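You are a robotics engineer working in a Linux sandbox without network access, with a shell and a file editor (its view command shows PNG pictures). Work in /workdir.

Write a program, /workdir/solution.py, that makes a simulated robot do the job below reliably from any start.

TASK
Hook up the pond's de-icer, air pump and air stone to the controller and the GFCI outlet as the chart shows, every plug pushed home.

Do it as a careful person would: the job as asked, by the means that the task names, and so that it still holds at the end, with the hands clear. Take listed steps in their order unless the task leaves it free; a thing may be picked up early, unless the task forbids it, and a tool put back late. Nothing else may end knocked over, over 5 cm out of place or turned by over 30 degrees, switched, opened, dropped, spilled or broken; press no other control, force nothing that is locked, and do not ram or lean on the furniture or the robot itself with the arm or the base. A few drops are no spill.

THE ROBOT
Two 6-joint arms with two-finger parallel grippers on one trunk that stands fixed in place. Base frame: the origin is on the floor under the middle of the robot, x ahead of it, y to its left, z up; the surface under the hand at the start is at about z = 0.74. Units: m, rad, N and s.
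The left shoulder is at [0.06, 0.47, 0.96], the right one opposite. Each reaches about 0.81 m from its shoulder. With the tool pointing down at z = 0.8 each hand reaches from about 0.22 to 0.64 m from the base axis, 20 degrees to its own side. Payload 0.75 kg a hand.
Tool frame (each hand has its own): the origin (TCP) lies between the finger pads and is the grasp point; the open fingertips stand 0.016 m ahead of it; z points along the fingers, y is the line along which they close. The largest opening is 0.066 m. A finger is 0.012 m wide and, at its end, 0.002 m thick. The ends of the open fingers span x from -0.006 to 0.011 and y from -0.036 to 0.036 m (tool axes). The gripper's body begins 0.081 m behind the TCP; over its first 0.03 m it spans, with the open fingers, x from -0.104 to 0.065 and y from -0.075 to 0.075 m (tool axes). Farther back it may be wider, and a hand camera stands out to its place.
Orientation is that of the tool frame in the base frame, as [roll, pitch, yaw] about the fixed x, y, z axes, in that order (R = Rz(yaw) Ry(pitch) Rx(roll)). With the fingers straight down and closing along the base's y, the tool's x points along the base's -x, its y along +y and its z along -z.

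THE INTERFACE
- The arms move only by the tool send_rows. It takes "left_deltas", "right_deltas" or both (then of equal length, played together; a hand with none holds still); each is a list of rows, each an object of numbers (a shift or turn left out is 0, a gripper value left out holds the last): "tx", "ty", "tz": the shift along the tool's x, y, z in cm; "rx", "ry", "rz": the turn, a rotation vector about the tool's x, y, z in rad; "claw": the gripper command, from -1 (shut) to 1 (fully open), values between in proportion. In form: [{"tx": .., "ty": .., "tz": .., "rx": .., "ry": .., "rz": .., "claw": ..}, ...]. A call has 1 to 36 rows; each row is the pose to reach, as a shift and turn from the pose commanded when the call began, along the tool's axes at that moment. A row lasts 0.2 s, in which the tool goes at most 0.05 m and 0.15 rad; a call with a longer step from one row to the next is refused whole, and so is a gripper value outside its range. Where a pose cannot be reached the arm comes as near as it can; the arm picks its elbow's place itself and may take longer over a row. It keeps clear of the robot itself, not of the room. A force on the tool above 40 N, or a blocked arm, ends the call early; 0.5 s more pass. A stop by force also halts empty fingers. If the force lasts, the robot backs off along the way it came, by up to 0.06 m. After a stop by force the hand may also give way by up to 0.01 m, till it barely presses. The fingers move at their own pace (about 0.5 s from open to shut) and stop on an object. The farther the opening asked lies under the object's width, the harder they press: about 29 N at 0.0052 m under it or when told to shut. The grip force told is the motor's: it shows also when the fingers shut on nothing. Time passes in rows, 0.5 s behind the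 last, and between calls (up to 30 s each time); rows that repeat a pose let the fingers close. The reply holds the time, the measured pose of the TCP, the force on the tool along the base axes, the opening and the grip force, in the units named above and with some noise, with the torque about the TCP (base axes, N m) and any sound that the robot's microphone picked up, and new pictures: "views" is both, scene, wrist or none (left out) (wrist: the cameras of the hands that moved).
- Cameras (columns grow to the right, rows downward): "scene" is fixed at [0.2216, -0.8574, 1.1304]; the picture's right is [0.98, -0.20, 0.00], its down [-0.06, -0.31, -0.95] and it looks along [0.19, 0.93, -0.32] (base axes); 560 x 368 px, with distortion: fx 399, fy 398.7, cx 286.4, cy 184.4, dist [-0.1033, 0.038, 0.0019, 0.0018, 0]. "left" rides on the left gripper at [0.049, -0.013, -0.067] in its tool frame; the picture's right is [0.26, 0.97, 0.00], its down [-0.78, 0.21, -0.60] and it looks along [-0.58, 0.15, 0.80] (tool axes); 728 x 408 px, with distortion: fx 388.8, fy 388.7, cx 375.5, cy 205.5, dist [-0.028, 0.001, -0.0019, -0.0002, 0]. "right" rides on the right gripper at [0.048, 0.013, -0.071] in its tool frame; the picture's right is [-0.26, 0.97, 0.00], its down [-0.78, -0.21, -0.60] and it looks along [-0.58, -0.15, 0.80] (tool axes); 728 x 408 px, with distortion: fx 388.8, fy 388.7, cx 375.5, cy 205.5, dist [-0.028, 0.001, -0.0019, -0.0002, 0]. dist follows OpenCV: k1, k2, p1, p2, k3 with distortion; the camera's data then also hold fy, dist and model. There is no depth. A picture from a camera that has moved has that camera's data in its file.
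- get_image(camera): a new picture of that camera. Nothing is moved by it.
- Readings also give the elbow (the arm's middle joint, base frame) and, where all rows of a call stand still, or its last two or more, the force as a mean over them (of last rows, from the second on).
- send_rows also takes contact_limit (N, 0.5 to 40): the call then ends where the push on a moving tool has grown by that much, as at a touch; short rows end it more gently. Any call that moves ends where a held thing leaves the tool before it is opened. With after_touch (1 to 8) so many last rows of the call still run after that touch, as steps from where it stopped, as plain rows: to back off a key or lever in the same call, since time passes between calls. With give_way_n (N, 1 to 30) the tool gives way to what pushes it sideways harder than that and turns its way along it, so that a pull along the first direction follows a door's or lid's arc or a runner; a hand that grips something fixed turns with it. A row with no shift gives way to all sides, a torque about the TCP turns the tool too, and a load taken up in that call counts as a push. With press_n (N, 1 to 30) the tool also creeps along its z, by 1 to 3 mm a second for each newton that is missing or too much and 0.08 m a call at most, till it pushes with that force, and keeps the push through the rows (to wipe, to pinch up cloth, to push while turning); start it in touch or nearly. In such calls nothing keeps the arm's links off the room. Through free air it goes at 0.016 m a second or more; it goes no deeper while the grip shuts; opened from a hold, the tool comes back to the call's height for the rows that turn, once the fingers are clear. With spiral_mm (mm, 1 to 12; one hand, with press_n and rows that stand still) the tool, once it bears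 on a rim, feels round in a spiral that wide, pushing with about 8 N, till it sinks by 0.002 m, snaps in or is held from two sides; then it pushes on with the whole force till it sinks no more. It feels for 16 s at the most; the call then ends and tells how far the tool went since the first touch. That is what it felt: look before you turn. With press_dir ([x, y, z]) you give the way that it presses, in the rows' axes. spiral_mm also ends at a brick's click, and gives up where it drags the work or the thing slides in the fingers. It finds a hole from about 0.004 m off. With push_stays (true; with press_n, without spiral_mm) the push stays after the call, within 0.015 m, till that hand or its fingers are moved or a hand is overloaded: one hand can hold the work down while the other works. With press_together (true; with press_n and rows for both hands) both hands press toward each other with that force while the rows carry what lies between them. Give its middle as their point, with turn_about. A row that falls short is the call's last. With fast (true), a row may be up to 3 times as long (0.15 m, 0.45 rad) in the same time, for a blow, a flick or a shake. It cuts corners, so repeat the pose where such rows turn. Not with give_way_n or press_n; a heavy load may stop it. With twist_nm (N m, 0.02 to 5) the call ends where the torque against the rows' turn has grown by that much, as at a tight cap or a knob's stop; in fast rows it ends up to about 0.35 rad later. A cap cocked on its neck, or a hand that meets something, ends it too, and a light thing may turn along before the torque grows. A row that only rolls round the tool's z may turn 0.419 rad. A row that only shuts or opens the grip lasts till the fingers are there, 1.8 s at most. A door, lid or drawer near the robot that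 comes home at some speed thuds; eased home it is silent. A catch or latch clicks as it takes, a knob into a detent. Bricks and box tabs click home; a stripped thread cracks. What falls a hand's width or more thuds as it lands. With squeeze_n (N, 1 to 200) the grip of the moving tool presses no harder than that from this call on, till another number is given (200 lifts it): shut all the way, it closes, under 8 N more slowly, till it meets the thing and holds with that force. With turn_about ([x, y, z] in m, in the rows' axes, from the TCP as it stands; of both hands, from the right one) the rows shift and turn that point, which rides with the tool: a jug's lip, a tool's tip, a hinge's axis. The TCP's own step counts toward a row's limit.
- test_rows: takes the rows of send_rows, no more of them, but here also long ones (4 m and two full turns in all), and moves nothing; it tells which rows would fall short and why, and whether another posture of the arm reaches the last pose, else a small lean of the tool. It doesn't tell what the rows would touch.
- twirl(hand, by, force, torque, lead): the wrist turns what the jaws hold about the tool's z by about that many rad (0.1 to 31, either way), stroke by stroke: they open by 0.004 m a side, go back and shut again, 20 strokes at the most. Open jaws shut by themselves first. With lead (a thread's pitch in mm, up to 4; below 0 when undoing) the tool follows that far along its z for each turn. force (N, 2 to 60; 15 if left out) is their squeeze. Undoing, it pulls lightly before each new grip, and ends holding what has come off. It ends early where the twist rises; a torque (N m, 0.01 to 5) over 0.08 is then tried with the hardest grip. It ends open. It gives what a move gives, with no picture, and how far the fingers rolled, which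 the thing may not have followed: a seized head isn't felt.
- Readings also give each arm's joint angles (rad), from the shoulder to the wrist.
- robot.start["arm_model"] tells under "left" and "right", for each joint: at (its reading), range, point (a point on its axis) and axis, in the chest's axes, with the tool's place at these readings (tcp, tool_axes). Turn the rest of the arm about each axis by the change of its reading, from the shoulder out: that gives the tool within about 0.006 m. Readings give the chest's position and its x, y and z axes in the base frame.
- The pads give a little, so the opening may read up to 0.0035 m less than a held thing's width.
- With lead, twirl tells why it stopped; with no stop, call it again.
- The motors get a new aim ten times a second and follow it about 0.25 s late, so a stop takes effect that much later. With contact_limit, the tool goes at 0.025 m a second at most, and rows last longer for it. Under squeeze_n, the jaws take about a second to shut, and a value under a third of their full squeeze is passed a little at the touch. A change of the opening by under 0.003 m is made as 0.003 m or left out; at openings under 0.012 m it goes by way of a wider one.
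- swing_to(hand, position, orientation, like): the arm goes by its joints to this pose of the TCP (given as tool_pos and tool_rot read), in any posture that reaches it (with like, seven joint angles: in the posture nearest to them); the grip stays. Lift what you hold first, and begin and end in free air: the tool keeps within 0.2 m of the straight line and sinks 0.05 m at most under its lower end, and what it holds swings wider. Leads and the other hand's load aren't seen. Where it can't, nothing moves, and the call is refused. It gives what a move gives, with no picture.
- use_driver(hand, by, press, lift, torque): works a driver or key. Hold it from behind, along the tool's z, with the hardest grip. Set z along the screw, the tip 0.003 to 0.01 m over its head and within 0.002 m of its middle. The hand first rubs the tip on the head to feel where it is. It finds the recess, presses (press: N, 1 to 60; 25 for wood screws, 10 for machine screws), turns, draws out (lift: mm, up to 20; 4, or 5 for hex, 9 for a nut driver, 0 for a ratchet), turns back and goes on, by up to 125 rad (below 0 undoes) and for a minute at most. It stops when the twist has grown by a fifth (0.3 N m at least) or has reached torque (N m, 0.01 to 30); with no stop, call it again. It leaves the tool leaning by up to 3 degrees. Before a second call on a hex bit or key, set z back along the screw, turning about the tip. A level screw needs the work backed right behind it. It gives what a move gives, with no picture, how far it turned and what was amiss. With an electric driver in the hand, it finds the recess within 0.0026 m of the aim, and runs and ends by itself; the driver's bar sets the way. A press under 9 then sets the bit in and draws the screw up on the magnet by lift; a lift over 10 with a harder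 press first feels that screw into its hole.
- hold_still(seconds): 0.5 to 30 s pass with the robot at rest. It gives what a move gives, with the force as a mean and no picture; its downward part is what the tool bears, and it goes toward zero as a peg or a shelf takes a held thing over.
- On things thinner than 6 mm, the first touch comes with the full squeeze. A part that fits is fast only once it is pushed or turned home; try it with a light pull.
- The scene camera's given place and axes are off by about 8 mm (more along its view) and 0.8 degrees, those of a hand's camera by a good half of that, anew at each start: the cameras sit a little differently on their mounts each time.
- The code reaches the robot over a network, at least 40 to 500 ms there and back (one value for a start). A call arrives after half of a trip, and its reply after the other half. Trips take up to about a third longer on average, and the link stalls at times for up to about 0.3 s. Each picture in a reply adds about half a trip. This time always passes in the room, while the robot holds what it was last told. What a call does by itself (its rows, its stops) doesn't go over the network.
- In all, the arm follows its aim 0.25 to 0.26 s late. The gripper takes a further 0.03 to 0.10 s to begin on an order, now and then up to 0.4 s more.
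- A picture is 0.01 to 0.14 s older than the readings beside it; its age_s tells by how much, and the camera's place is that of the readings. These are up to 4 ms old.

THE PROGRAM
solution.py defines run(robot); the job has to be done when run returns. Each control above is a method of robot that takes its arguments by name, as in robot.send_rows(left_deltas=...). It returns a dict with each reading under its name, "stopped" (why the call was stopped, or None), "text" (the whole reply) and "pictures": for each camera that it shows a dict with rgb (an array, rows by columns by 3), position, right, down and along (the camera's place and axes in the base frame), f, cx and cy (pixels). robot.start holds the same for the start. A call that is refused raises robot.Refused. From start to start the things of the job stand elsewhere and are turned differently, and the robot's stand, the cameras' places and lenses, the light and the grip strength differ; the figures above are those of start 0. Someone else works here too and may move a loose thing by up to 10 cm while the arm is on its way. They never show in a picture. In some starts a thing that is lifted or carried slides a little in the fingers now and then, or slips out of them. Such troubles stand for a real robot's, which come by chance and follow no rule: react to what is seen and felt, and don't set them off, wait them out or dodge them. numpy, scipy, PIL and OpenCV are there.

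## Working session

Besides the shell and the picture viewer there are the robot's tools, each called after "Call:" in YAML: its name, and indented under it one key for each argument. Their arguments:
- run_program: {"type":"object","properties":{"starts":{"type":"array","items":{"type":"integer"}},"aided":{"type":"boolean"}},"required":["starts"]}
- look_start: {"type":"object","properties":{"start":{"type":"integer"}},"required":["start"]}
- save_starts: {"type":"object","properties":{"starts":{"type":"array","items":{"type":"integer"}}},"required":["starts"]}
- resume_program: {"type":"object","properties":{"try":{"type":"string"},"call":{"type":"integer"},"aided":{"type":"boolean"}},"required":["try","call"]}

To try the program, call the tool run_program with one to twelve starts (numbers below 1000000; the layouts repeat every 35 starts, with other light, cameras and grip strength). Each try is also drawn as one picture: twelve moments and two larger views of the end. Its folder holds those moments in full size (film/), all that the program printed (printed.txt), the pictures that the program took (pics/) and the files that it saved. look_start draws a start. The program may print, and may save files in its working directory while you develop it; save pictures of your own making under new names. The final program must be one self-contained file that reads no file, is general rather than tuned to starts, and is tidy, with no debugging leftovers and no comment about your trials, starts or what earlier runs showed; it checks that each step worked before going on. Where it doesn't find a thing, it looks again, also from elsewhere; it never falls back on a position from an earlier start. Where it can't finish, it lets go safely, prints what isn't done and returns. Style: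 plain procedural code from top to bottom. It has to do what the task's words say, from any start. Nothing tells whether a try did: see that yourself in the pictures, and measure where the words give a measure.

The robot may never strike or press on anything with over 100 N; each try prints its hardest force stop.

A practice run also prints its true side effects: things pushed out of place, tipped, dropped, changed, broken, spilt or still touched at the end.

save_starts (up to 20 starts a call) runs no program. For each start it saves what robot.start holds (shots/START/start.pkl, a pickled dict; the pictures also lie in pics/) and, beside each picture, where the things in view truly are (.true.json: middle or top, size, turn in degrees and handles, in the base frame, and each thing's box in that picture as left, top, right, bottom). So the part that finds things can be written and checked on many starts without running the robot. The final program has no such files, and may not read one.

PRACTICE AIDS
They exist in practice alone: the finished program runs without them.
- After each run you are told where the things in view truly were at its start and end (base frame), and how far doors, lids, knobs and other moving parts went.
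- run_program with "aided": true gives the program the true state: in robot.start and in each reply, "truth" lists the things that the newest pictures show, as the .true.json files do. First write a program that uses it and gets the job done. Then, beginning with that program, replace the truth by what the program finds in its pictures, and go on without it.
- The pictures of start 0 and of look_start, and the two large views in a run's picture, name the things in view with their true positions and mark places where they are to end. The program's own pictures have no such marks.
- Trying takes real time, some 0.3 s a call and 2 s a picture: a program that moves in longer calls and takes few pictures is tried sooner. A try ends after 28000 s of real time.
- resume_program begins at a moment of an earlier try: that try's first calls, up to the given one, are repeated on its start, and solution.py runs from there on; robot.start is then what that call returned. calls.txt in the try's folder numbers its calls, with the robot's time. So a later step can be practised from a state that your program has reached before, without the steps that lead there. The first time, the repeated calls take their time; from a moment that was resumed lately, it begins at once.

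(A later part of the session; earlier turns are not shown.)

```bash
cd /workdir && cat dev/p1_geom.py dev/p2_move.py
```

```text
from functools import lru_cache
from itertools import product

import cv2
import numpy as np
from scipy.ndimage import map_coordinates
from scipy.optimize import least_squares
from scipy.spatial.transform import Rotation

# ------------------------------------------------------------------ the robot

SIDE = {"left": 1.0, "right": -1.0}
UPPER_ARM = np.array([0.0596, 0.0, 0.3])
FOREARM, HAND = 0.3, 0.1997
WIDEST = 0.066
UP = np.array([0.0, 0.0, 1.0])

# For each joint: the range to use (short of a straight elbow or wrist), its stiffness in
# N m / rad, how far friction makes it trail its command, and the error not worth a move.
LOWEST = np.array([-3.05, -1.81, 0.40, -1.9, 0.12, -3.05])
HIGHEST = np.array([3.05, 1.22, 3.10, 1.9, 2.19, 3.05])
STIFFNESS = np.array([70.0, 265.0, 220.0, 75.0, 140.0, 10.0])
FRICTION = np.array([2.0, 10.0, 7.0, 3.0, 3.0, 2.0]) / 1000
NEAR_ENOUGH = np.array([0.7, 1.0, 1.2, 3.0, 2.5, 5.0]) / 1000

# ----------------------------------------------------------------- the things

# Each socket's mark on the common front of the devices: colour, distance to the
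# left of POWER, height over the bench and radius. The GFCI's is its earth hole.
MARKS = {
    "de-icer": ("red", 0.305, 0.050, 0.0133),
    "GFCI": ("black", 0.155, 0.0303, 0.0032),
    "HEATER": ("red", 0.055, 0.038, 0.017),
    "POWER": ("black", 0.0, 0.038, 0.017),
    "PUMP": ("yellow", -0.055, 0.038, 0.017),
    "12 V": ("yellow", -0.150, 0.034, 0.0123),
    "AIR": ("blue", -0.200, 0.034, 0.0123),
    "stone": ("blue", -0.315, 0.0258, 0.0123),
}
EARTH_BELOW = 0.0077

# The chart: each lead's inner and outer socket, and the distance between its plugs.
LEADS = [("HEATER", "de-icer", 0.43), ("POWER", "GFCI", 0.37), ("PUMP", "12 V", 0.33), ("AIR", "stone", 0.34)]

# Each kind of plug: colour, the width and height of its body and the length of its nose.
# A plug's frame lies in the middle of the body, with x towards the nose.
PLUGS = {
    "red": ("red", 0.018, 0.018, 0.012),
    "yellow": ("yellow", 0.013, 0.013, 0.010),
    "blue": ("blue", 0.015, 0.015, 0.013),
    "appliance": ("black", 0.022, 0.018, 0.012),
    "mains": ("black", 0.025, 0.024, 0.020),
}
HALF_BODY = 0.015
KINDS = {name: mark[0] for name, mark in MARKS.items()} | {"GFCI": "mains", "POWER": "appliance"}

# The devices and the chart in the row's frame, as boxes with round corners:
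# middle (x, y), half sizes (x, y), radius and height.
DEVICES = [
    (0.098, 0.305, 0.0, 0.0, 0.088, 0.075), (0.098, 0.305, 0.0, 0.0, 0.045, 0.11), (0.02, 0.305, 0.02, 0.02, 0.0, 0.07),
    (0.035, 0.155, 0.035, 0.038, 0.0, 0.114), (0.05, 0.0, 0.05, 0.083, 0.0, 0.091), (0.06, -0.175, 0.06, 0.048, 0.0, 0.069),
    (0.056, -0.315, 0.0, 0.0, 0.047, 0.045), (0.02, -0.315, 0.02, 0.018, 0.0, 0.043), (0.24, 0.0, 0.11, 0.3, 0.0, 0.27),
]


# ------------------------------------------------------------------- geometry

def turn(vector):
    return cv2.Rodrigues(np.asarray(vector, float))[0]


def turn_vector(matrix):
    return Rotation.from_matrix(matrix).as_rotvec()


def frame(position=(0, 0, 0), axes=np.eye(3)):
    pose = np.eye(4)
    pose[:3, :3], pose[:3, 3] = axes, position
    return pose


def inverse(pose):
    return frame(-pose[:3, :3].T @ pose[:3, 3], pose[:3, :3].T)


def apply(pose, points):
    return np.asarray(points, float) @ pose[:3, :3].T + pose[:3, 3]


def level(position, heading):
    """A level frame whose x points along the heading."""
    return frame(position, turn(UP * heading))


def wrap(angle):
    return (angle + np.pi) % (2 * np.pi) - np.pi


def tool_at(arm, q):
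    """The tool's pose for six joint angles."""
    s = -arm["side"]
    axes = turn([0, 0, s * q[0]]) @ turn([0, q[1], 0])
    position = arm["shoulder"] + axes @ UPPER_ARM
    axes = axes @ turn([0, q[2], 0])
    position = position + FOREARM * axes[:, 2]
    axes = axes @ turn([0, 0, s * q[3]]) @ turn([0, q[4], 0]) @ turn([0, 0, s * q[5]])
    return frame(position + HAND * axes[:, 2], axes)


def joints_for(arm, pose):
    """The joint angles (elbow up, wrist bent down) that come nearest to a pose."""
    s = -arm["side"]
    wrist = pose[:3, 3] - HAND * pose[:3, 2] - arm["shoulder"]
    a, b = np.linalg.norm(UPPER_ARM), FOREARM
    d = np.clip(np.linalg.norm(wrist), 0.05, a + b - 1e-4)
    bearing = np.arctan2(wrist[1], wrist[0])
    slope = np.arctan2(np.hypot(wrist[0], wrist[1]), wrist[2])
    upper = slope - np.arccos((a * a + d * d - b * b) / (2 * a * d)) - np.arctan2(UPPER_ARM[0], UPPER_ARM[2])
    fore = slope + np.arccos((b * b + d * d - a * a) / (2 * b * d))
    m = (turn([0, 0, bearing]) @ turn([0, fore, 0])).T @ pose[:3, :3]
    return np.array([s * bearing, upper, fore - upper, s * np.arctan2(m[1, 2], m[0, 2]),
                     np.arccos(np.clip(m[2, 2], -1, 1)), s * np.arctan2(m[2, 1], -m[2, 0])])


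def readings(reply, name):
    """One arm's readings from a reply."""
    axes = Rotation.from_euler("xyz", reply[name + "_tool_rot"]).as_matrix()
    return {"read": frame(reply[name + "_tool_pos"], axes),
            "q": np.delete(np.array(reply[name + "_joint angles"], float), 2),
            "width": reply[name + "_grip_width"],
            "force": np.array(reply[name + "_force"], float)}


def true_tool(arm, state, offsets=None):
    """Where the tool really is: its reading, put right by the joints' offsets."""
    offsets = arm["offsets"] if offsets is None else offsets
    return tool_at(arm, state["q"] + offsets) @ inverse(tool_at(arm, state["q"])) @ state["read"]


def new_arm(start, name):
    state = readings(start, name)
    picture = start["pictures"][name]
    axes = np.column_stack([picture["right"], picture["down"], picture["along"]])
    mount = inverse(state["read"]) @ frame(picture["position"], Rotation.from_matrix(axes).as_matrix())
    shoulder = np.add(start["chest position"], start["arm_model"][name]["point"][1])
    return {"name": name, "side": SIDE[name], "shoulder": shoulder, "offsets": np.zeros(6), "mount": mount,
            "now": state, "aim": state["read"], "sag": np.zeros(6), "play": np.zeros(6), "snapped": False}


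# ------------------------------------------------------------------- pictures

def new_view(arm, picture):
    lens = (picture["f"], picture.get("fy", picture["f"]), picture["cx"], picture["cy"],
            *picture.get("dist", np.zeros(5))[:4])
    return dict(arm["now"], arm=arm, rgb=np.asarray(picture["rgb"]), lens=lens)


def camera_of(view):
    return true_tool(view["arm"], view) @ view["arm"]["mount"]


def pixels(view, camera, points):
    """Columns and rows of points; those behind the camera fall far outside."""
    fx, fy, cx, cy, k1, k2, p1, p2 = view["lens"]
    local = apply(inverse(camera), points)
    depth = np.maximum(local[..., 2], 1e-3)
    x, y = local[..., 0] / depth, local[..., 1] / depth
    r = np.minimum(x * x + y * y, 2.0)
    bend = 1 + k1 * r + k2 * r * r
    x1, y1 = np.clip(x, -2, 2), np.clip(y, -2, 2)
    return np.stack([fx * (x * bend + 2 * p1 * x1 * y1 + p2 * (r + 2 * x1 * x1)) + cx,
                     fy * (y * bend + 2 * p2 * x1 * y1 + p1 * (r + 2 * y1 * y1)) + cy], -1)


def sample(image, at, outside=0.0):
    return map_coordinates(image, [at[..., 1], at[..., 0]], order=1, cval=outside, output=np.float32)


def in_picture(view, at):
    rows, columns = view["rgb"].shape[:2]
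    return (at[..., 0] > 1) & (at[..., 0] < columns - 2) & (at[..., 1] > 1) & (at[..., 1] < rows - 2)


def balanced(view):
    """The picture's colours relative to the bench's wood."""
    image = cv2.GaussianBlur(view["rgb"].astype(np.float32), (0, 0), 0.7) + 4
    return image / view["arm"]["wood"].astype(np.float32)


def likeness(image, colour):
    """How much each pixel has of a colour: about 0 on wood and 1 on the colour itself."""
    r, g, b = image[..., 0], image[..., 1], image[..., 2]
    if colour == "red":
        return (r - np.maximum(g, b)) / r / 0.44
    if colour == "yellow":
        return (np.minimum(r, g) - b) / np.maximum(g, 0.35) / 0.48
    if colour == "blue":
        return (b - np.maximum(r, 0.62 * g)) / np.maximum(b, 0.35) / 0.62
    return (1 - np.maximum(r, g)) / 0.62


def strength(image, colour):
    """Like likeness, but linear in the picture's values, so that blur shifts no edge."""
    weights = {"red": (1.0, -0.7, -0.3), "yellow": (0.5, 0.5, -1.0), "blue": (-0.9, 0.0, 0.9), "black": (-0.7, -0.6, 0.0)}
    return image @ np.float32(weights[colour]) / 0.6


def steps_along(image, at, normals, reach):
    """Where an image falls most steeply along each normal: the offset and the fall."""
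    offsets = np.arange(-reach - 1.5, reach + 1.51, 0.25)
    profile = sample(image, at[:, None] + offsets[:, None] * normals[:, None])
    fall = profile[:, :-12] - profile[:, 12:]
    offsets = offsets[6:-6]
    best = (fall * (1 - 0.3 * (offsets / reach) ** 2)).argmax(1)
    top = fall[np.arange(len(at)), best]
    weight = np.maximum(fall - 0.6 * top[:, None], 0) * (abs(offsets - offsets[best, None]) < 2.6)
    return (weight * offsets).sum(1) / (weight.sum(1) + 1e-9), top


# ---------------------------------------------------------------- the fingers

def finger(width, side, height):
    """A finger's corners in the tool frame, at its tip and so far up:
    front inner, rear inner, rear outer and front outer."""
    y = width / 2 - 0.00015
    tip = np.array([[-0.0013, y, 0.016], [0.0085, y, 0.016], [0.0085, y + 0.002, 0.016], [-0.0013, y + 0.002, 0.016]])
    flare = np.array([[-0.362, 0.1, -1], [0.2, 0.1, -1], [0.2, 0.432, -1], [-0.362, 0.432, -1]])
    return tip * [1, side, 1], (tip + height * flare) * [1, side, 1]


def finger_outline(view, mount):
    """Points on the open fingers' outlines, with outward normals in the picture."""
    points, normals = [], []
    for side in (-1, 1):
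        tip, top = finger(view["width"], side, 0.03)
        for a, b, count in ((top[0], tip[0], 14), (tip[0], tip[1], 8), (tip[2], (tip[2] + 2 * top[2]) / 3, 12)):
            line = a + np.linspace(0.15, 0.85, count)[:, None] * (b - a)
            run = np.gradient(pixels(view, mount, line), axis=0)
            points.append(line)
            normals.append(side * run[:, ::-1] * [1, -1] / np.linalg.norm(run, axis=1, keepdims=True))
    return np.vstack(points), np.vstack(normals)


def nudged(mount, change):
    return frame(mount[:3, 3] + change[:3], turn(change[3:]) @ mount[:3, :3])


def find_fingers(arm, views):
    """Fits the camera's seat on the hand to the fingers, which stay dark in all the views."""
    view = views[-1]
    light = np.percentile([v["rgb"].max(axis=2) for v in views], 75, axis=0).astype(np.float32)
    dark = -np.log(cv2.GaussianBlur(light, (0, 0), 0.7) + 10)
    shifts = np.stack(np.meshgrid(*[np.arange(-80.0, 81, 2)] * 2), -1).reshape(-1, 1, 2)
    best, change = -np.inf, None
    for ahead in np.arange(-0.024, 0.025, 0.003):
        guess = np.r_[arm["mount"][:3, 2] * ahead, 0, 0, 0]
        points, normals = finger_outline(view, nudged(arm["mount"], guess))
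        at = pixels(view, nudged(arm["mount"], guess), points) + shifts
        score = np.clip(sample(dark, at - 3 * normals, -4) - sample(dark, at + 3 * normals, -4), -0.5, 0.5).mean(1)
        if score.max() > best:
            best, change = score.max(), guess
            change[:3] -= arm["mount"][:3, :2] @ shifts[score.argmax(), 0] * (0.097 - ahead) / view["lens"][0]
    for reach in (10, 6, 3):
        points, normals = finger_outline(view, nudged(arm["mount"], change))
        at = pixels(view, nudged(arm["mount"], change), points)
        seen = at + steps_along(-light, at, normals, reach)[0][:, None] * normals

        def misfit(x):
            across = ((pixels(view, nudged(arm["mount"], x), points) - seen) * normals).sum(1)
            return np.r_[across, x[:3] * 30, x[3:] * 100]

        change = least_squares(misfit, change, loss="soft_l1", f_scale=0.5, x_scale=1e-3).x
    fits = np.median(abs(misfit(change)[:-6])) < 0.5
    arm["mount"] = nudged(arm["mount"], change)
    arm["edges"] = (view, points, seen, normals)
    inside, outside = (np.median(sample(light, seen + side * 4 * normals)) for side in (-1, 1))
    shade = cv2.morphologyEx(np.uint8(light < 0.4 * inside + 0.6 * outside), cv2.MORPH_OPEN, np.ones((5, 5)))
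    arm["shade"] = cv2.dilate(shade, np.ones((5, 5))) > 0
    return fits


def clear_of_fingers(view):
    """The pixels that the fingers leave free."""
    arm = view["arm"]
    if view["width"] > WIDEST - 0.002:
        return np.float32(~arm["shade"])
    free = np.ones(arm["shade"].shape, np.float32)
    for side in (-1, 1):
        corners = pixels(view, arm["mount"], np.vstack(finger(view["width"] - 0.0008, side, 0.06)))
        cv2.fillConvexPoly(free, cv2.convexHull(np.int32(corners * 8)), 0, shift=3)
    return free


def find_wood(arm, views):
    """The bench's colour in this arm's camera."""
    spots = np.stack(np.meshgrid(np.arange(0.26, 0.44, 0.01), np.arange(-0.45, 0.45, 0.01), [0.74]), -1).reshape(-1, 3)
    colours = []
    for view in views:
        at = pixels(view, camera_of(view), spots)
        column, row = np.int32(at[sample(clear_of_fingers(view), at) > 0.99]).T
        colours.append(view["rgb"][row, column])
    arm["wood"] = np.median(np.vstack(colours), axis=0) + 4


# ---------------------------------------------- the row of devices, and the arms

def row_frame(x):
    """The row's frame: on the bench under POWER, with x pointing into the sockets."""
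    return level(x[:3], x[3])


def mark_at(row, name):
    return apply(row, [0, MARKS[name][1], MARKS[name][2]])


def rings_in(view):
    """Coloured rings with a hole in the middle, as (colour, pixel)."""
    image, found = balanced(view), []
    for colour in ("red", "yellow", "blue"):
        mask = np.uint8(likeness(image, colour) > 0.55)
        outlines, family = cv2.findContours(mask, cv2.RETR_CCOMP, cv2.CHAIN_APPROX_NONE)
        for hole, links in zip(outlines, family[0] if outlines else []):
            if links[3] < 0 or len(hole) < 8 or cv2.contourArea(outlines[links[3]]) < 120:
                continue
            rim = outlines[links[3]]
            middle, sizes, _ = cv2.fitEllipse(rim)
            area = cv2.contourArea(rim)
            if (abs(area / (np.pi / 4 * sizes[0] * sizes[1]) - 1) < 0.06
                    and 0.025 < cv2.contourArea(hole) / area < 0.4
                    and np.linalg.norm(hole[:, 0].mean(0) - middle) < 0.12 * max(sizes)):
                found.append((colour, hole[:, 0].mean(0)))
    return found


def rough_row(views):
    """The row's place from the rings in the views, with the marks that these are."""
    rings = [(view, colour, at) for view in views for colour, at in rings_in(view)]
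    if len(rings) < 4:
        return None, []
    grid = np.stack(np.meshgrid(np.arange(0.40, 0.68, 0.01), np.arange(-0.3, 0.35, 0.01), [0.74],
                                np.arange(-0.3, 0.31, 0.05)), -1).reshape(-1, 4)
    leftward = np.stack([-np.sin(grid[:, 3]), np.cos(grid[:, 3]), 0 * grid[:, 3]], -1)
    misses = []
    for view, colour, at in rings:
        camera = camera_of(view)
        misses.append({name: np.linalg.norm(pixels(view, camera, grid[:, :3] + leftward * left + UP * high) - at, axis=1)
                       for name, (kind, left, high, _) in MARKS.items() if kind == colour})
    best = sum(np.minimum(np.min(list(miss.values()), axis=0), 90) ** 2 for miss in misses).argmin()
    named = [min(miss, key=lambda name: miss[name][best]) for miss in misses]
    return grid[best], [(view, name, at) for (view, _, at), name, miss in zip(rings, named, misses) if miss[name][best] < 90]


def measure_mark(view, row, name, least=0.6):
    """The pixel of a mark's middle, from its rim near where the row puts it, or None."""
    colour, left, high, radius = MARKS[name]
    camera, free = camera_of(view), clear_of_fingers(view)
    middle = mark_at(row, name)
    sight = middle - camera[:3, 3]
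    if not in_picture(view, pixels(view, camera, middle)) or sight @ row[:3, 0] < 0.4 * np.linalg.norm(sight):
        return None
    size = view["lens"][0] * radius / np.linalg.norm(sight)
    if size < 4:
        return None
    image = strength(balanced(view), colour)
    angles = np.linspace(0, 2 * np.pi, 48, endpoint=False)
    spokes = np.outer(np.cos(angles), row[:3, 1]) + np.outer(np.sin(angles), UP)
    for reach in (np.clip(0.3 * size, 4, 10), 3):
        at = pixels(view, camera, middle + radius * spokes)
        run = np.roll(at, -1, 0) - np.roll(at, 1, 0)
        normals = run[:, ::-1] * [1, -1] / np.linalg.norm(run, axis=1, keepdims=True)
        normals *= np.sign(((at - at.mean(0)) * normals).sum())
        offset, fall = steps_along(image, at, normals, reach)
        seen = at + offset[:, None] * normals
        good = (fall > 0.2) & (sample(free, seen + 3 * normals) > 0.99) & (sample(free, seen - 3 * normals) > 0.99)
        if good.mean() < least:
            return None

        def misfit(x):
            rim = middle + x[0] * row[:3, 1] + x[1] * UP + (radius + x[2]) * spokes[good]
            return np.r_[((pixels(view, camera, rim) - seen[good]) * normals[good]).sum(1), x[2] * 1000]

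        fit = least_squares(misfit, np.zeros(3), loss="cauchy", f_scale=0.1 * reach, x_scale=1e-3)
        middle = middle + fit.x[0] * row[:3, 1] + fit.x[1] * UP
    if (abs(fit.fun[:-1]) < 0.6).sum() < least * len(angles) or abs(fit.x[2]) > 0.0005 + 0.04 * radius:
        return None
    return pixels(view, camera, middle)


def adjust(arms, place, sightings, scale):
    """Fits the row's place, the joints' offsets and the cameras' seats to sightings of marks."""
    def misfit(x):
        row, parts, cameras = row_frame(x), [[(x[2] - 0.74) * 200]], {}
        own = {arm["name"]: x[4 + 12 * i:16 + 12 * i] for i, arm in enumerate(arms)}
        for view, name, at in sightings:
            arm, y = view["arm"], own[view["arm"]["name"]]
            if id(view) not in cameras:
                cameras[id(view)] = true_tool(arm, view, y[:6]) @ nudged(arm["mount"], y[6:])
            parts.append(pixels(view, cameras[id(view)], mark_at(row, name)) - at)
        for arm in arms:
            y, (view, points, seen, normals) = own[arm["name"]], arm["edges"]
            parts.append(((pixels(view, nudged(arm["mount"], y[6:]), points) - seen) * normals).sum(1))
            parts.append(np.r_[y[:6] * [25, 40, 40, 12, 12, 12], y[9:] * 80])
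        return np.concatenate(parts)

    start = np.concatenate([place] + [np.r_[arm["offsets"], np.zeros(6)] for arm in arms])
    fit = least_squares(misfit, start, loss="cauchy", f_scale=scale, x_scale=1e-3, max_nfev=25)
    for i, arm in enumerate(arms):
        y = fit.x[4 + 12 * i:16 + 12 * i]
        arm["offsets"], arm["mount"] = y[:6], nudged(arm["mount"], y[6:])
    return fit.x[:4], np.linalg.norm(fit.fun[1:1 + 2 * len(sightings)].reshape(-1, 2), axis=1)


def calibrate(arms, views):
    """The row's frame, with the arms calibrated on it; None if the views don't tell it."""
    place, sightings = rough_row(views)
    if place is None:
        return None, []
    for scale in (20, 3):
        place, misses = adjust(arms, place, sightings, scale)
    sightings = [(view, name, measure_mark(view, row_frame(place), name)) for view in views for name in MARKS]
    sightings = [s for s in sightings if s[2] is not None]
    if len(sightings) < 6:
        return None, []
    place, misses = adjust(arms, place, sightings, 1.0)
    return row_frame(place), [s for s, miss in zip(sightings, misses) if miss < 2]


# --------------------------------------------------------------------- moving

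def hand_axes(heading, tilt, lean=0.0):
    """The tool pointing down, its camera at the back: tilted towards the heading, leaning about it."""
    return turn(UP * heading) @ turn([lean, 0, 0]) @ turn([0, -tilt, 0]) @ np.diag([-1.0, 1.0, -1.0])


def comfort(q):
    """How far (rad) a posture stays from the ends of the joints' ranges."""
    return min((q - LOWEST).min(), (HIGHEST - q).min())


def posture(arm, pose):
    """The joint readings at which the tool truly has this pose."""
    return joints_for(arm, pose) - arm["offsets"]


def tool_now(arm):
    return true_tool(arm, arm["now"])


def jacobian(arm, q):
    """How the tool shifts and turns with each joint."""
    pose = tool_at(arm, q)
    moved = [tool_at(arm, q + 1e-5 * step) for step in np.eye(6)]
    return np.array([np.r_[m[:3, 3] - pose[:3, 3], turn_vector(m[:3, :3] @ pose[:3, :3].T)] for m in moved]).T / 1e-5


def between(a, b, t):
    return frame(a[:3, 3] + t * (b[:3, 3] - a[:3, 3]), a[:3, :3] @ turn(t * turn_vector(a[:3, :3].T @ b[:3, :3])))


def apart(a, b):
    return np.linalg.norm(a[:3, 3] - b[:3, 3]), np.linalg.norm(turn_vector(a[:3, :3].T @ b[:3, :3]))


def route(arm, start, goal, pace):
    """Poses from a start to a goal: the TCP goes straight where it can, and the hand
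    turns as the joints would, so that the wrist passes no singular posture."""
    length, angle = apart(start, goal)
    if length < 0.03 and angle < 0.1:
        count = int(length / pace) + 1
        return [between(start, goal, (i + 1) / count) for i in range(count)]
    q0, q1 = joints_for(arm, start), joints_for(arm, goal)
    shares = np.linspace(0, 1, 21)
    swung = [tool_at(arm, q0 + t * (q1 - q0)) for t in shares]
    poses = [frame(start[:3, 3] + t * (goal[:3, 3] - start[:3, 3]), pose[:3, :3]) for t, pose in zip(shares, swung)]
    if min(comfort(joints_for(arm, pose)) for pose in poses) < min(comfort(q0), comfort(q1), 0.0) - 0.05:
        poses = swung
    gone = np.cumsum([0] + [max(np.divide(apart(a, b), (pace, 3 * pace))) + 1e-9 for a, b in zip(poses, poses[1:])])
    places = np.interp(np.linspace(0, gone[-1], int(gone[-1]) + 2)[1:], gone, np.arange(21))
    return [between(poses[min(int(p), 19)], poses[min(int(p), 19) + 1], p - min(int(p), 19)) for p in places]


def play_after(arm, poses):
    """How far each joint will trail its command, for friction, after these poses."""
    play = arm["play"]
    for step in np.diff([joints_for(arm, pose) for pose in [arm["aim"]] + poses], axis=0):
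        play = np.clip(play + step, -FRICTION, FRICTION)
    return play


def command(robot, arm, poses, opening=None, touching=False):
    """Sends poses as rows and keeps track of the arm. Tells whether all of them ran."""
    name = arm["name"]
    for begin in range(0, len(poses), 30):
        part, rows = poses[begin:begin + 30], []
        for pose in part:
            step = inverse(arm["aim"]) @ pose
            numbers = np.r_[100 * step[:3, 3], turn_vector(step[:3, :3])]
            rows.append(dict(zip(("tx", "ty", "tz", "rx", "ry", "rz"), map(float, numbers))))
            if opening is not None:
                rows[-1]["claw"] = float(np.clip(2 * opening / WIDEST - 1, -1, 1))
        reply = robot.send_rows(**{name + "_deltas": rows}, views="none")
        short = bool(reply["stopped"]) or any("out of reach" in key for key in reply)
        arm["now"], arm["play"] = readings(reply, name), play_after(arm, part)
        arm["aim"] = arm["now"]["read"] if short else part[-1]
        arm["snapped"] |= any(sound in str(reply.get("heard")) for sound in ("snap", "click"))
        lag = joints_for(arm, arm["aim"]) - joints_for(arm, arm["now"]["read"])
        if short or touching:
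            arm["play"] = np.clip(lag - arm["sag"], -FRICTION, FRICTION)
        else:
            arm["sag"] = np.clip(lag - arm["play"], -0.06, 0.06)
        if short:
            return False
    return True


def move(robot, arm, *goals, opening=None, pace=0.04, touching=False):
    """Takes the tool through true poses, allowing for the joints' sag and friction."""
    poses = [arm["aim"]]
    for goal in goals:
        q = posture(arm, goal) + arm["sag"]
        poses += route(arm, poses[-1], tool_at(arm, q), pace)
    last = tool_at(arm, q + FRICTION * np.clip(play_after(arm, poses) / NEAR_ENOUGH, -1, 1))
    return command(robot, arm, poses[1:] + [last, last], opening, touching)


def settle(robot, arm, pose, tolerance, tries=4):
    """Corrects the tool's place until it is within the tolerance of a pose."""
    for _ in range(tries):
        if apart(tool_now(arm), pose)[0] > tolerance:
            move(robot, arm, pose, pace=0.015)


def grip(robot, arm, opening, touching=False):
    """Sets the fingers and returns the opening that they reach."""
    command(robot, arm, [arm["aim"]] * 4, opening, touching)
    return arm["now"]["width"]


def push(robot, arm, pose, way, force):
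    """Makes the tool, held up near a pose, push along a way. The soft waist needs a command far
    to the side for that; only as much side force is let in as keeps this command in bounds."""
    q = posture(arm, pose)
    moves = jacobian(arm, q)
    trailing = arm["sag"] + FRICTION * np.clip(np.linalg.solve(moves, np.r_[way, 0, 0, 0]), -1, 1)
    across = np.cross(UP, way) * np.sign(pose[1, 3] - arm["shoulder"][1])
    for side_force in np.arange(0, force + 0.1, 0.5):
        order = q + trailing + moves[:3].T @ (force * way + side_force * across) / STIFFNESS
        if apart(tool_at(arm, order), tool_at(arm, q))[0] < 0.072:
            break
    return strain(robot, arm, order)


def strain(robot, arm, order):
    """Changes the joints' commands evenly while the tool is held up."""
    start = joints_for(arm, arm["aim"])
    count = int(abs(order - start).max() / 0.02) + 1
    poses = [tool_at(arm, start + (order - start) * (i + 1) / count) for i in range(count)]
    return command(robot, arm, poses + poses[-1:], touching=True)


def relax(robot, arm):
    """Takes all force off what the tool bears on."""
    strain(robot, arm, joints_for(arm, arm["now"]["read"]) + arm["sag"])


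def look(robot, arm):
    return new_view(arm, robot.get_image(camera=arm["name"])["pictures"][arm["name"]])


def parking(arm):
    return frame((0.30, arm["side"] * 0.50, 1.05), hand_axes(0, -0.1))


def park(robot, arm):
    """Takes the open hand up and out of the other one's way."""
    if apart(tool_now(arm), parking(arm))[0] > 0.04:
        travel(robot, arm, parking(arm), WIDEST)


def travel(robot, arm, goal, opening):
    """Takes the empty hand to a pose, keeping it above the devices on the way."""
    here, goals = tool_now(arm), []
    if np.hypot(*(goal - here)[:2, 3]) > 0.03 or apart(here, goal)[1] > 0.4:
        goals = [frame(np.r_[pose[:2, 3], 0.885], pose[:3, :3]) for pose in (here, goal) if pose[2, 3] < 0.875]
    if here[2, 3] < 0.875 and goals:
        move(robot, arm, goals.pop(0))
    return move(robot, arm, *goals, goal, opening=opening)


# ------------------------------------------------------------------ the survey

# Poses of the left hand (x, y, z, and heading, tilt and lean in degrees) that show the
# bench and the sockets; the right hand takes their mirror images.
BENCH_LOOKS = [(0.26, 0.46, 1.02, 0, -15, 0), (0.26, 0.27, 1.02, 0, -15, 0), (0.26, 0.08, 1.02, 0, -15, 0)]
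ROW_LOOKS = [(0.36, 0.03, 0.88, -10, 30, -10), (0.36, 0.04, 0.86, 35, 18, 0), (0.39, 0.16, 0.84, 0, 20, -12),
             (0.36, 0.30, 0.87, -50, 10, 0), (0.39, 0.30, 0.84, 5, 10, 10), (0.37, 0.20, 0.88, 45, 25, -10)]


def look_from(robot, arm, x, y, z, heading, tilt, lean):
    side = arm["side"]
    move(robot, arm, frame((x, side * y, z), hand_axes(*np.radians([side * heading, tilt, side * lean]))), opening=WIDEST)
    return look(robot, arm)


def survey(robot, arms):
    """Looks round with both hands and calibrates them. Returns the row's frame and the views."""
    views = []
    for arm in arms:
        park(robot, arm)
    for arm in arms:
        own = [look_from(robot, arm, *pose) for pose in BENCH_LOOKS + ROW_LOOKS]
        park(robot, arm)
        find_fingers(arm, own)
        find_wood(arm, own)
        views += own
    return calibrate(arms, views)[0], views
```

```bash
cd /workdir && cat dev/p3_plugs.py dev/p4_plan.py
```

```text
# ---------------------------------------------------------------- seeing plugs

def barrel(*rings):
    """The corners of a round part, from its (x, radius) rings in mm."""
    angles = np.linspace(0, 2 * np.pi, 20, endpoint=False)
    return np.array([(x, r * np.cos(a), r * np.sin(a)) for x, r in rings for a in angles]) / 1000


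def block(back, front, width, height, radius):
    """The corners of a box with round edges, from its sizes in mm."""
    ways = np.array([way for way in product((-1, 0, 1), repeat=3) if any(way)])
    ways = ways / np.linalg.norm(ways, axis=1, keepdims=True)
    cores = product((back + radius, front - radius), (radius - width / 2, width / 2 - radius), (radius - height / 2, height / 2 - radius))
    return np.vstack([core + radius * ways for core in cores]) / 1000


def parts_of(kind):
    """The convex parts that show in a plug's colour, and last its cord, which may bend."""
    tail = [barrel((-15, 4.55), (-25, 3.1)), barrel((-24, 3.5), (-45, 5))]
    if kind == "mains":
        return [block(-14.6, 14.6, 24.3, 23.5, 2.7)] + tail
    if kind == "appliance":
        return [block(-14.3, 14.4, 21.0, 17.1, 2.3), block(13, 26.9, 15.2, 9.7, 0.7)] + tail
    r = PLUGS[kind][1] * 500 - 0.05
    return [barrel((15, r - 0.9), (14.1, r), (-12.9, r), (-15, r - 2.1))] + tail


PARTS = {kind: parts_of(kind) for kind in PLUGS}
WIDE = (-0.015, 0.015, 0.0025)


def first(entry):
    return entry[0]


def outline(view, camera, kind, pose, spacing):
    """Points (in the plug's frame) along a plug's outline in a view, with their outward normals."""
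    hulls, points, normals = [], [], []
    for part in PARTS[kind]:
        at = pixels(view, camera, apply(pose, part))
        order = cv2.convexHull(np.float32(at), returnPoints=False)[:, 0]
        run = np.roll(at[order], -1, 0) - at[order]
        length = np.linalg.norm(run, axis=1) + 1e-9
        hulls.append((part[order], at[order], run, length, run[:, ::-1] * [1, -1] / length[:, None]))
    for hull in hulls[:-1]:
        corners, at, run, length, outward = hull
        gone = np.r_[0, np.cumsum(length)]
        stations = np.arange(1e-6, gone[-1], max(spacing, gone[-1] / 200))
        edge = np.searchsorted(gone, stations) - 1
        share = ((stations - gone[edge]) / length[edge])[:, None]
        spots = (at[edge] + share * run[edge])[:, None]
        bare = np.all([((spots - other[1]) * other[4]).sum(2).max(1) > 1.5 for other in hulls if other is not hull], axis=0)
        points.append((corners[edge] + share * (np.roll(corners, -1, 0) - corners)[edge])[bare])
        normals.append(outward[edge][bare])
    return np.vstack(points), np.vstack(normals)


def colour_map(view, colour):
    """The view's likeness to a colour, from 0 to 1; unknown where a finger could be taken for it."""
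    if colour not in view:
        image = balanced(view)
        value = np.clip(likeness(image, colour), 0, 1)
        if colour == "black":
            value *= np.clip(1.6 - 1.6 * np.maximum(likeness(image, "red"), likeness(image, "blue") - 0.3), 0, 1)
            value[clear_of_fingers(view) == 0] = np.nan
        view[colour] = np.float32(value)
    return view[colour]


def shifted(pose, change):
    return pose @ frame(change[:3], turn(change[3:]))


def best_match(view, kind, pose, turns=np.zeros((1, 3)), shifts=np.zeros((1, 3))):
    """The turn and shift of a pose at which a plug's outline stands out most, and how much (1 at best)."""
    camera, image = camera_of(view), colour_map(view, PLUGS[kind][0])
    gap = max(2.0, 0.0016 * view["lens"][0] / max(np.linalg.norm(pose[:3, 3] - camera[:3, 3]), 0.05))
    best = (-1.0, np.zeros(6))
    for vector in turns:
        turned = pose @ frame(axes=turn(vector))
        points, normals = outline(view, camera, kind, turned, gap)
        at = pixels(view, camera, apply(turned, points) + (shifts @ pose[:3, :3].T)[:, None])
        step = sample(image, at - gap * normals, np.nan) - sample(image, at + gap * normals, np.nan)
        known = np.maximum(np.isfinite(step).sum(1), 0.6 * len(points) + 1)
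        score = np.nansum(np.clip(step, -0.2, 0.45), axis=1) / known / 0.45
        if score.max() > best[0]:
            best = (score.max(), np.r_[shifts[score.argmax()], vector])
    return best


def fit_plug(view, kind, prior, spread, change):
    """Fits a plug's outline to the edges in a view, beginning at a change of the prior pose, which is
    known to within the spread. Returns the pose and the share of the outline that was found."""
    colour, camera = PLUGS[kind][0], camera_of(view)
    image, free = strength(balanced(view), colour), clear_of_fingers(view)
    for reach in (6, 4, 3, 3):
        points, normals = outline(view, camera, kind, shifted(prior, change), 2.0)
        at = pixels(view, camera, apply(shifted(prior, change), points))
        offset, fall = steps_along(image, at, normals, reach)
        shown = in_picture(view, at) & ((sample(free, at + 3 * normals) > 0.99) | (colour != "black"))
        good = shown & (fall > 0.1)
        slopes = np.array([((pixels(view, camera, apply(shifted(prior, change + step), points)) - at) * normals).sum(1)
                           for step in np.diag(spread) * 0.01]).T * 100
        noise = (1.0 if colour == "black" else 0.4) ** 2 * max(good.sum() / 8, 1)
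        step = np.zeros(6)
        for doubt in (reach, reach / 2, reach / 4, reach / 6):
            weight = good / (1 + ((offset - slopes @ step) / doubt) ** 2) / noise
            step = np.linalg.solve(slopes.T * weight @ slopes + np.eye(6), slopes.T @ (weight * offset) - change / spread)
        change = change + step * spread
    found = good & (abs(offset - slopes @ step) < 1.5)
    return shifted(prior, change), found.sum() / max(shown.sum(), 0.5 * len(points) + 1)


def grid(*ranges):
    """All combinations of three (from, to, step) ranges; a plain number stands for itself."""
    return np.array(list(product(*[np.arange(r[0], r[1] + 1e-9, r[2]) if np.ndim(r) else [r] for r in ranges])), float)


def plugs_in(view, site, kind):
    """The loose plugs of a kind that a view shows on the bench, as (score, pose)."""
    colour, _, height, _ = PLUGS[kind]
    camera = camera_of(view)
    spots = np.stack(np.meshgrid(np.arange(0.17, 0.72, 0.002), np.arange(-0.64, 0.70, 0.002), [site["row"][2, 3] + height / 2]), -1)[:, :, 0]
    mass = np.nan_to_num(sample(colour_map(view, colour), pixels(view, camera, spots)))
    mass *= np.linalg.norm(spots - camera[:3, 3], axis=2) < 2.5 * (camera[2, 3] - spots[..., 2])
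    peaks = cv2.blur(mass, (5, 5)) - 0.7 * cv2.blur(mass, (31, 31))
    found = []
    for _ in range(25):
        index = np.unravel_index(peaks.argmax(), peaks.shape)
        if peaks[index] < 0.5 or len(found) == 6:
            break
        cv2.circle(peaks, (int(index[1]), int(index[0])), 12, 0, -1)
        if clearance(site, np.linspace(spots[index], camera[:3, 3], 60)).min() < 0.002:
            continue
        pose = level(spots[index], 0)
        pose = shifted(pose, best_match(view, kind, pose, grid(0, 0, (0, 6.2, np.pi / 12)), grid(WIDE, WIDE, 0))[1])
        found.append(max((plug_on_bench(view, kind, pose @ level((0, 0, 0), flip), 0.004) for flip in (0, np.pi)), key=first))
    return [(score, pose) for score, pose in sorted(found, key=first, reverse=True) if clearance(site, pose[None, :3, 3])[0] > 0.003]


def plug_on_bench(view, kind, pose, doubt):
    """A lying plug's score and pose in a view, from a guess that is good to about the doubt."""
    change = best_match(view, kind, pose, grid(0, 0, (-0.2, 0.2, 0.1)), grid((-doubt, doubt, 0.002), (-doubt, doubt, 0.002), 0))[1]
    pose = fit_plug(view, kind, pose, np.array([0.02, 0.02, 0.002, 0.001, 0.02, 0.5]), change)[0]
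    cord = sample(colour_map(view, PLUGS[kind][0]), pixels(view, camera_of(view), apply(pose, grid((-0.03, -0.018, 0.002), 0, 0))), 0.7)
    return best_match(view, kind, pose)[0] * (0.6 + 0.4 * min(np.nan_to_num(cord, nan=0.7).mean() / 0.8, 1)), pose


def plug_in_hand(view, kind, hold):
    """The held plug's pose in the tool's frame, from a view and its pose as last known; None if it doesn't show."""
    tool = true_tool(view["arm"], view)
    prior = tool @ hold
    near = best_match(view, kind, prior, grid(0, (-0.04, 0.04, 0.04), 0), grid((-0.002, 0.002, 0.001), 0, 0))
    far = best_match(view, kind, prior, grid(0, (-0.6, 0.6, 0.06), 0), grid((-0.014, 0.014, 0.001), 0, (-0.01, 0.006, 0.001)))
    slid = far[0] > near[0] + 0.12
    spread = [0.006, 0.0003, 0.004, 0.001, 0.3, 0.02] if slid else [0.003, 0.0003, 0.001, 0.001, 0.04, 0.02]
    pose, share = fit_plug(view, kind, prior, np.array(spread), (far if slid else near)[1])
    return inverse(tool) @ pose if share > 0.45 else None


# -------------------------------------------------------------------- planning

def clearance(site, points):
    """How far points stay from the devices and from the plugs in their sockets."""
    boxes = np.array(DEVICES + [(-0.02, MARKS[name][1], 0.02, PLUGS[KINDS[name]][1] / 2, 0.0, MARKS[name][2] + 0.015)
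                                for name in site["plugged"]])
    local = apply(inverse(site["row"]), points)[:, None]
    aside = np.linalg.norm(np.maximum(abs(local[..., :2] - boxes[:, :2]) - boxes[:, 2:4], 0), axis=2) - boxes[:, 4]
    return np.hypot(np.maximum(aside, 0), np.maximum(local[..., 2] - boxes[:, 5], 0)).min(1)


@lru_cache(maxsize=None)
def hand_points(opening):
    """Points on the hand's underside, in the tool's frame: fingers, rail, camera and bracket."""
    plates = [(-0.0013 - 0.39 * up, 0.0085 + 0.27 * up, opening / 2 + 0.002 + 0.443 * up, 0.016 - up) for up in np.arange(0, 0.062, 0.01)]
    plates += [(-0.032, 0.025, 0.076, -0.08), (-0.032, 0.025, 0.076, -0.1), (0.03, 0.065, 0.023, -0.07), (-0.115, -0.04, 0.028, -0.095)]
    return np.array([(x, y, z) for low, high, half, z in plates
                     for x in np.linspace(low, high, int((high - low) / 0.02) + 2) for y in np.linspace(-half, half, int(half / 0.007) + 2)])


def awkwardness(site, arm, pose, opening):
    """What a tool pose costs for being near the arm's limits or near the devices; infinite if it won't do."""
    ease = comfort(posture(arm, pose))
    if ease < 0.01:
        return np.inf
    points = apply(pose, hand_points(opening))
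    body = points[hand_points(opening)[:, 2] < -0.06]
    room = min(clearance(site, points).min(), body[:, 2].min() - site["row"][2, 3] - 0.015)
    return np.inf if room < 0.002 else 4 * max(1 - ease / 0.3, 0) ** 2 + 5 * max(1 - room / 0.012, 0) ** 2


def seat_of(site, socket):
    """The pose of a plug that is home in a socket."""
    _, left, high, _ = MARKS[socket]
    return site["row"] @ frame((-HALF_BODY, left, high + (EARTH_BELOW if socket == "GFCI" else 0)))


def is_round(kind):
    return PLUGS[kind][0] != "black"


def rolled(pose, angle):
    return pose @ frame(axes=turn([angle, 0, 0]))


def lying(site, pose, kind):
    """The level pose on the bench under a pose."""
    return level(np.r_[pose[:2, 3], site["row"][2, 3] + PLUGS[kind][2] / 2], np.arctan2(pose[1, 0], pose[0, 0]))


def grasp_of(kind, plug, tilt, lean, along):
    """For a lying plug: the tool's pose with a fingertip on the bench, the plug's pose in the shut
    hand and the opening to come with. A square plug rolls up to lie flat between leaning pads."""
    _, width, height, _ = PLUGS[kind]
    axes, span, middle = hand_axes(0, tilt, lean), width, height / 2
    if not is_round(kind):
        span = width * np.cos(lean) + height * abs(np.sin(lean))
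        middle = (height * np.cos(lean) + width * abs(np.sin(lean))) / 2
    lowest = min((finger(width, side, 0)[0] @ axes[2]).min() for side in (-1, 1))
    depth = (middle + lowest - 0.003 * axes[2, 0]) / axes[2, 2]
    hold = frame((0.003, 0, depth), hand_axes(0, tilt).T) @ frame((-along, 0, 0))
    return rolled(frame(UP * (middle - height / 2)) @ plug, lean) @ inverse(hold), hold, round(span + 0.01, 3)


def hover_over(grasp):
    return grasp @ frame((0.01, 0, -0.04))


def grasps_for(site, kind, plug):
    """The best way to pick a lying plug up, for each arm and tilt that has one."""
    ways = []
    for arm, tilt in product(site["arms"], np.radians(np.arange(-10, 41, 5))):
        options = []
        for lean in np.radians(np.arange(-30, 31, 5)):
            grasp, hold, opening = grasp_of(kind, plug, tilt, lean, -0.003)
            cost = awkwardness(site, arm, grasp, opening)
            if cost < np.inf:
                cost += awkwardness(site, arm, hover_over(grasp), opening) / 2 + (lean / (0.3 if is_round(kind) else 0.22)) ** 2
                options.append({"cost": cost + ((tilt - 0.35) / 0.2) ** 2, "arm": arm, "tilt": tilt, "lean": lean, "along": -0.003, "hold": hold})
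        ways += sorted(options, key=lambda way: way["cost"])[:1]
    return [way for way in ways if way["cost"] < np.inf]


def way_in(site, socket, arm, hold):
    """The cost of plugging a held plug in, and the best roll of the plug for it."""
    kind, seat, options = KINDS[socket], seat_of(site, socket), []
    opening = PLUGS[kind][1] + 0.008
    for roll in np.radians(np.arange(-20, 21, 10) if is_round(kind) else [0]):
        cost = sum(awkwardness(site, arm, rolled(seat @ frame((-back, 0, 0)), roll) @ inverse(hold), opening) for back in (0, 0.065))
        options.append((cost + (roll / 0.3) ** 2 + 10 * abs(seat[1, 3] - arm["shoulder"][1]), roll))
    return min(options)


def direct_plan(site, socket, grasps):
    """The cost and the grasp of the best way from the bench straight into a socket."""
    return min([(way["cost"] + way_in(site, socket, way["arm"], way["hold"])[0], way) for way in grasps] + [(np.inf, None)], key=first)


def rest_for(site, socket, grasps):
    """The cost, the grasp and the place for laying a plug down where it is easy to take to its socket."""
    kind, options = KINDS[socket], [(np.inf, None, None)]
    others = [pose[:3, 3] for name, pose in site["loose"].items() if name != socket]
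    for back, aside, heading in product((0.11, 0.16, 0.21), (-0.12, -0.06, 0, 0.06, 0.12), (-0.7, 0, 0.7)):
        place = lying(site, seat_of(site, socket) @ level((-back, aside, 0), heading), kind)
        crowding = sum(max(1 - np.linalg.norm(other - place[:3, 3]) / 0.09, 0) * 20 for other in others)
        again = [{"cost": awkwardness(site, arm, grasp_of(kind, place, tilt, 0, -0.003)[0], 0.035), "arm": arm,
                  "hold": grasp_of(kind, place, tilt, 0, -0.003)[1]} for arm in site["arms"] for tilt in (0.35, 0.55)]
        cost = min(direct_plan(site, socket, [way for way in again if way["cost"] < np.inf])[0], 30) + crowding + 15 * abs(aside) + abs(heading)
        options += [(cost + way["cost"] + awkwardness(site, way["arm"], place @ inverse(way["hold"]), 0.035), way, place) for way in grasps]
    return min(options, key=first)
```

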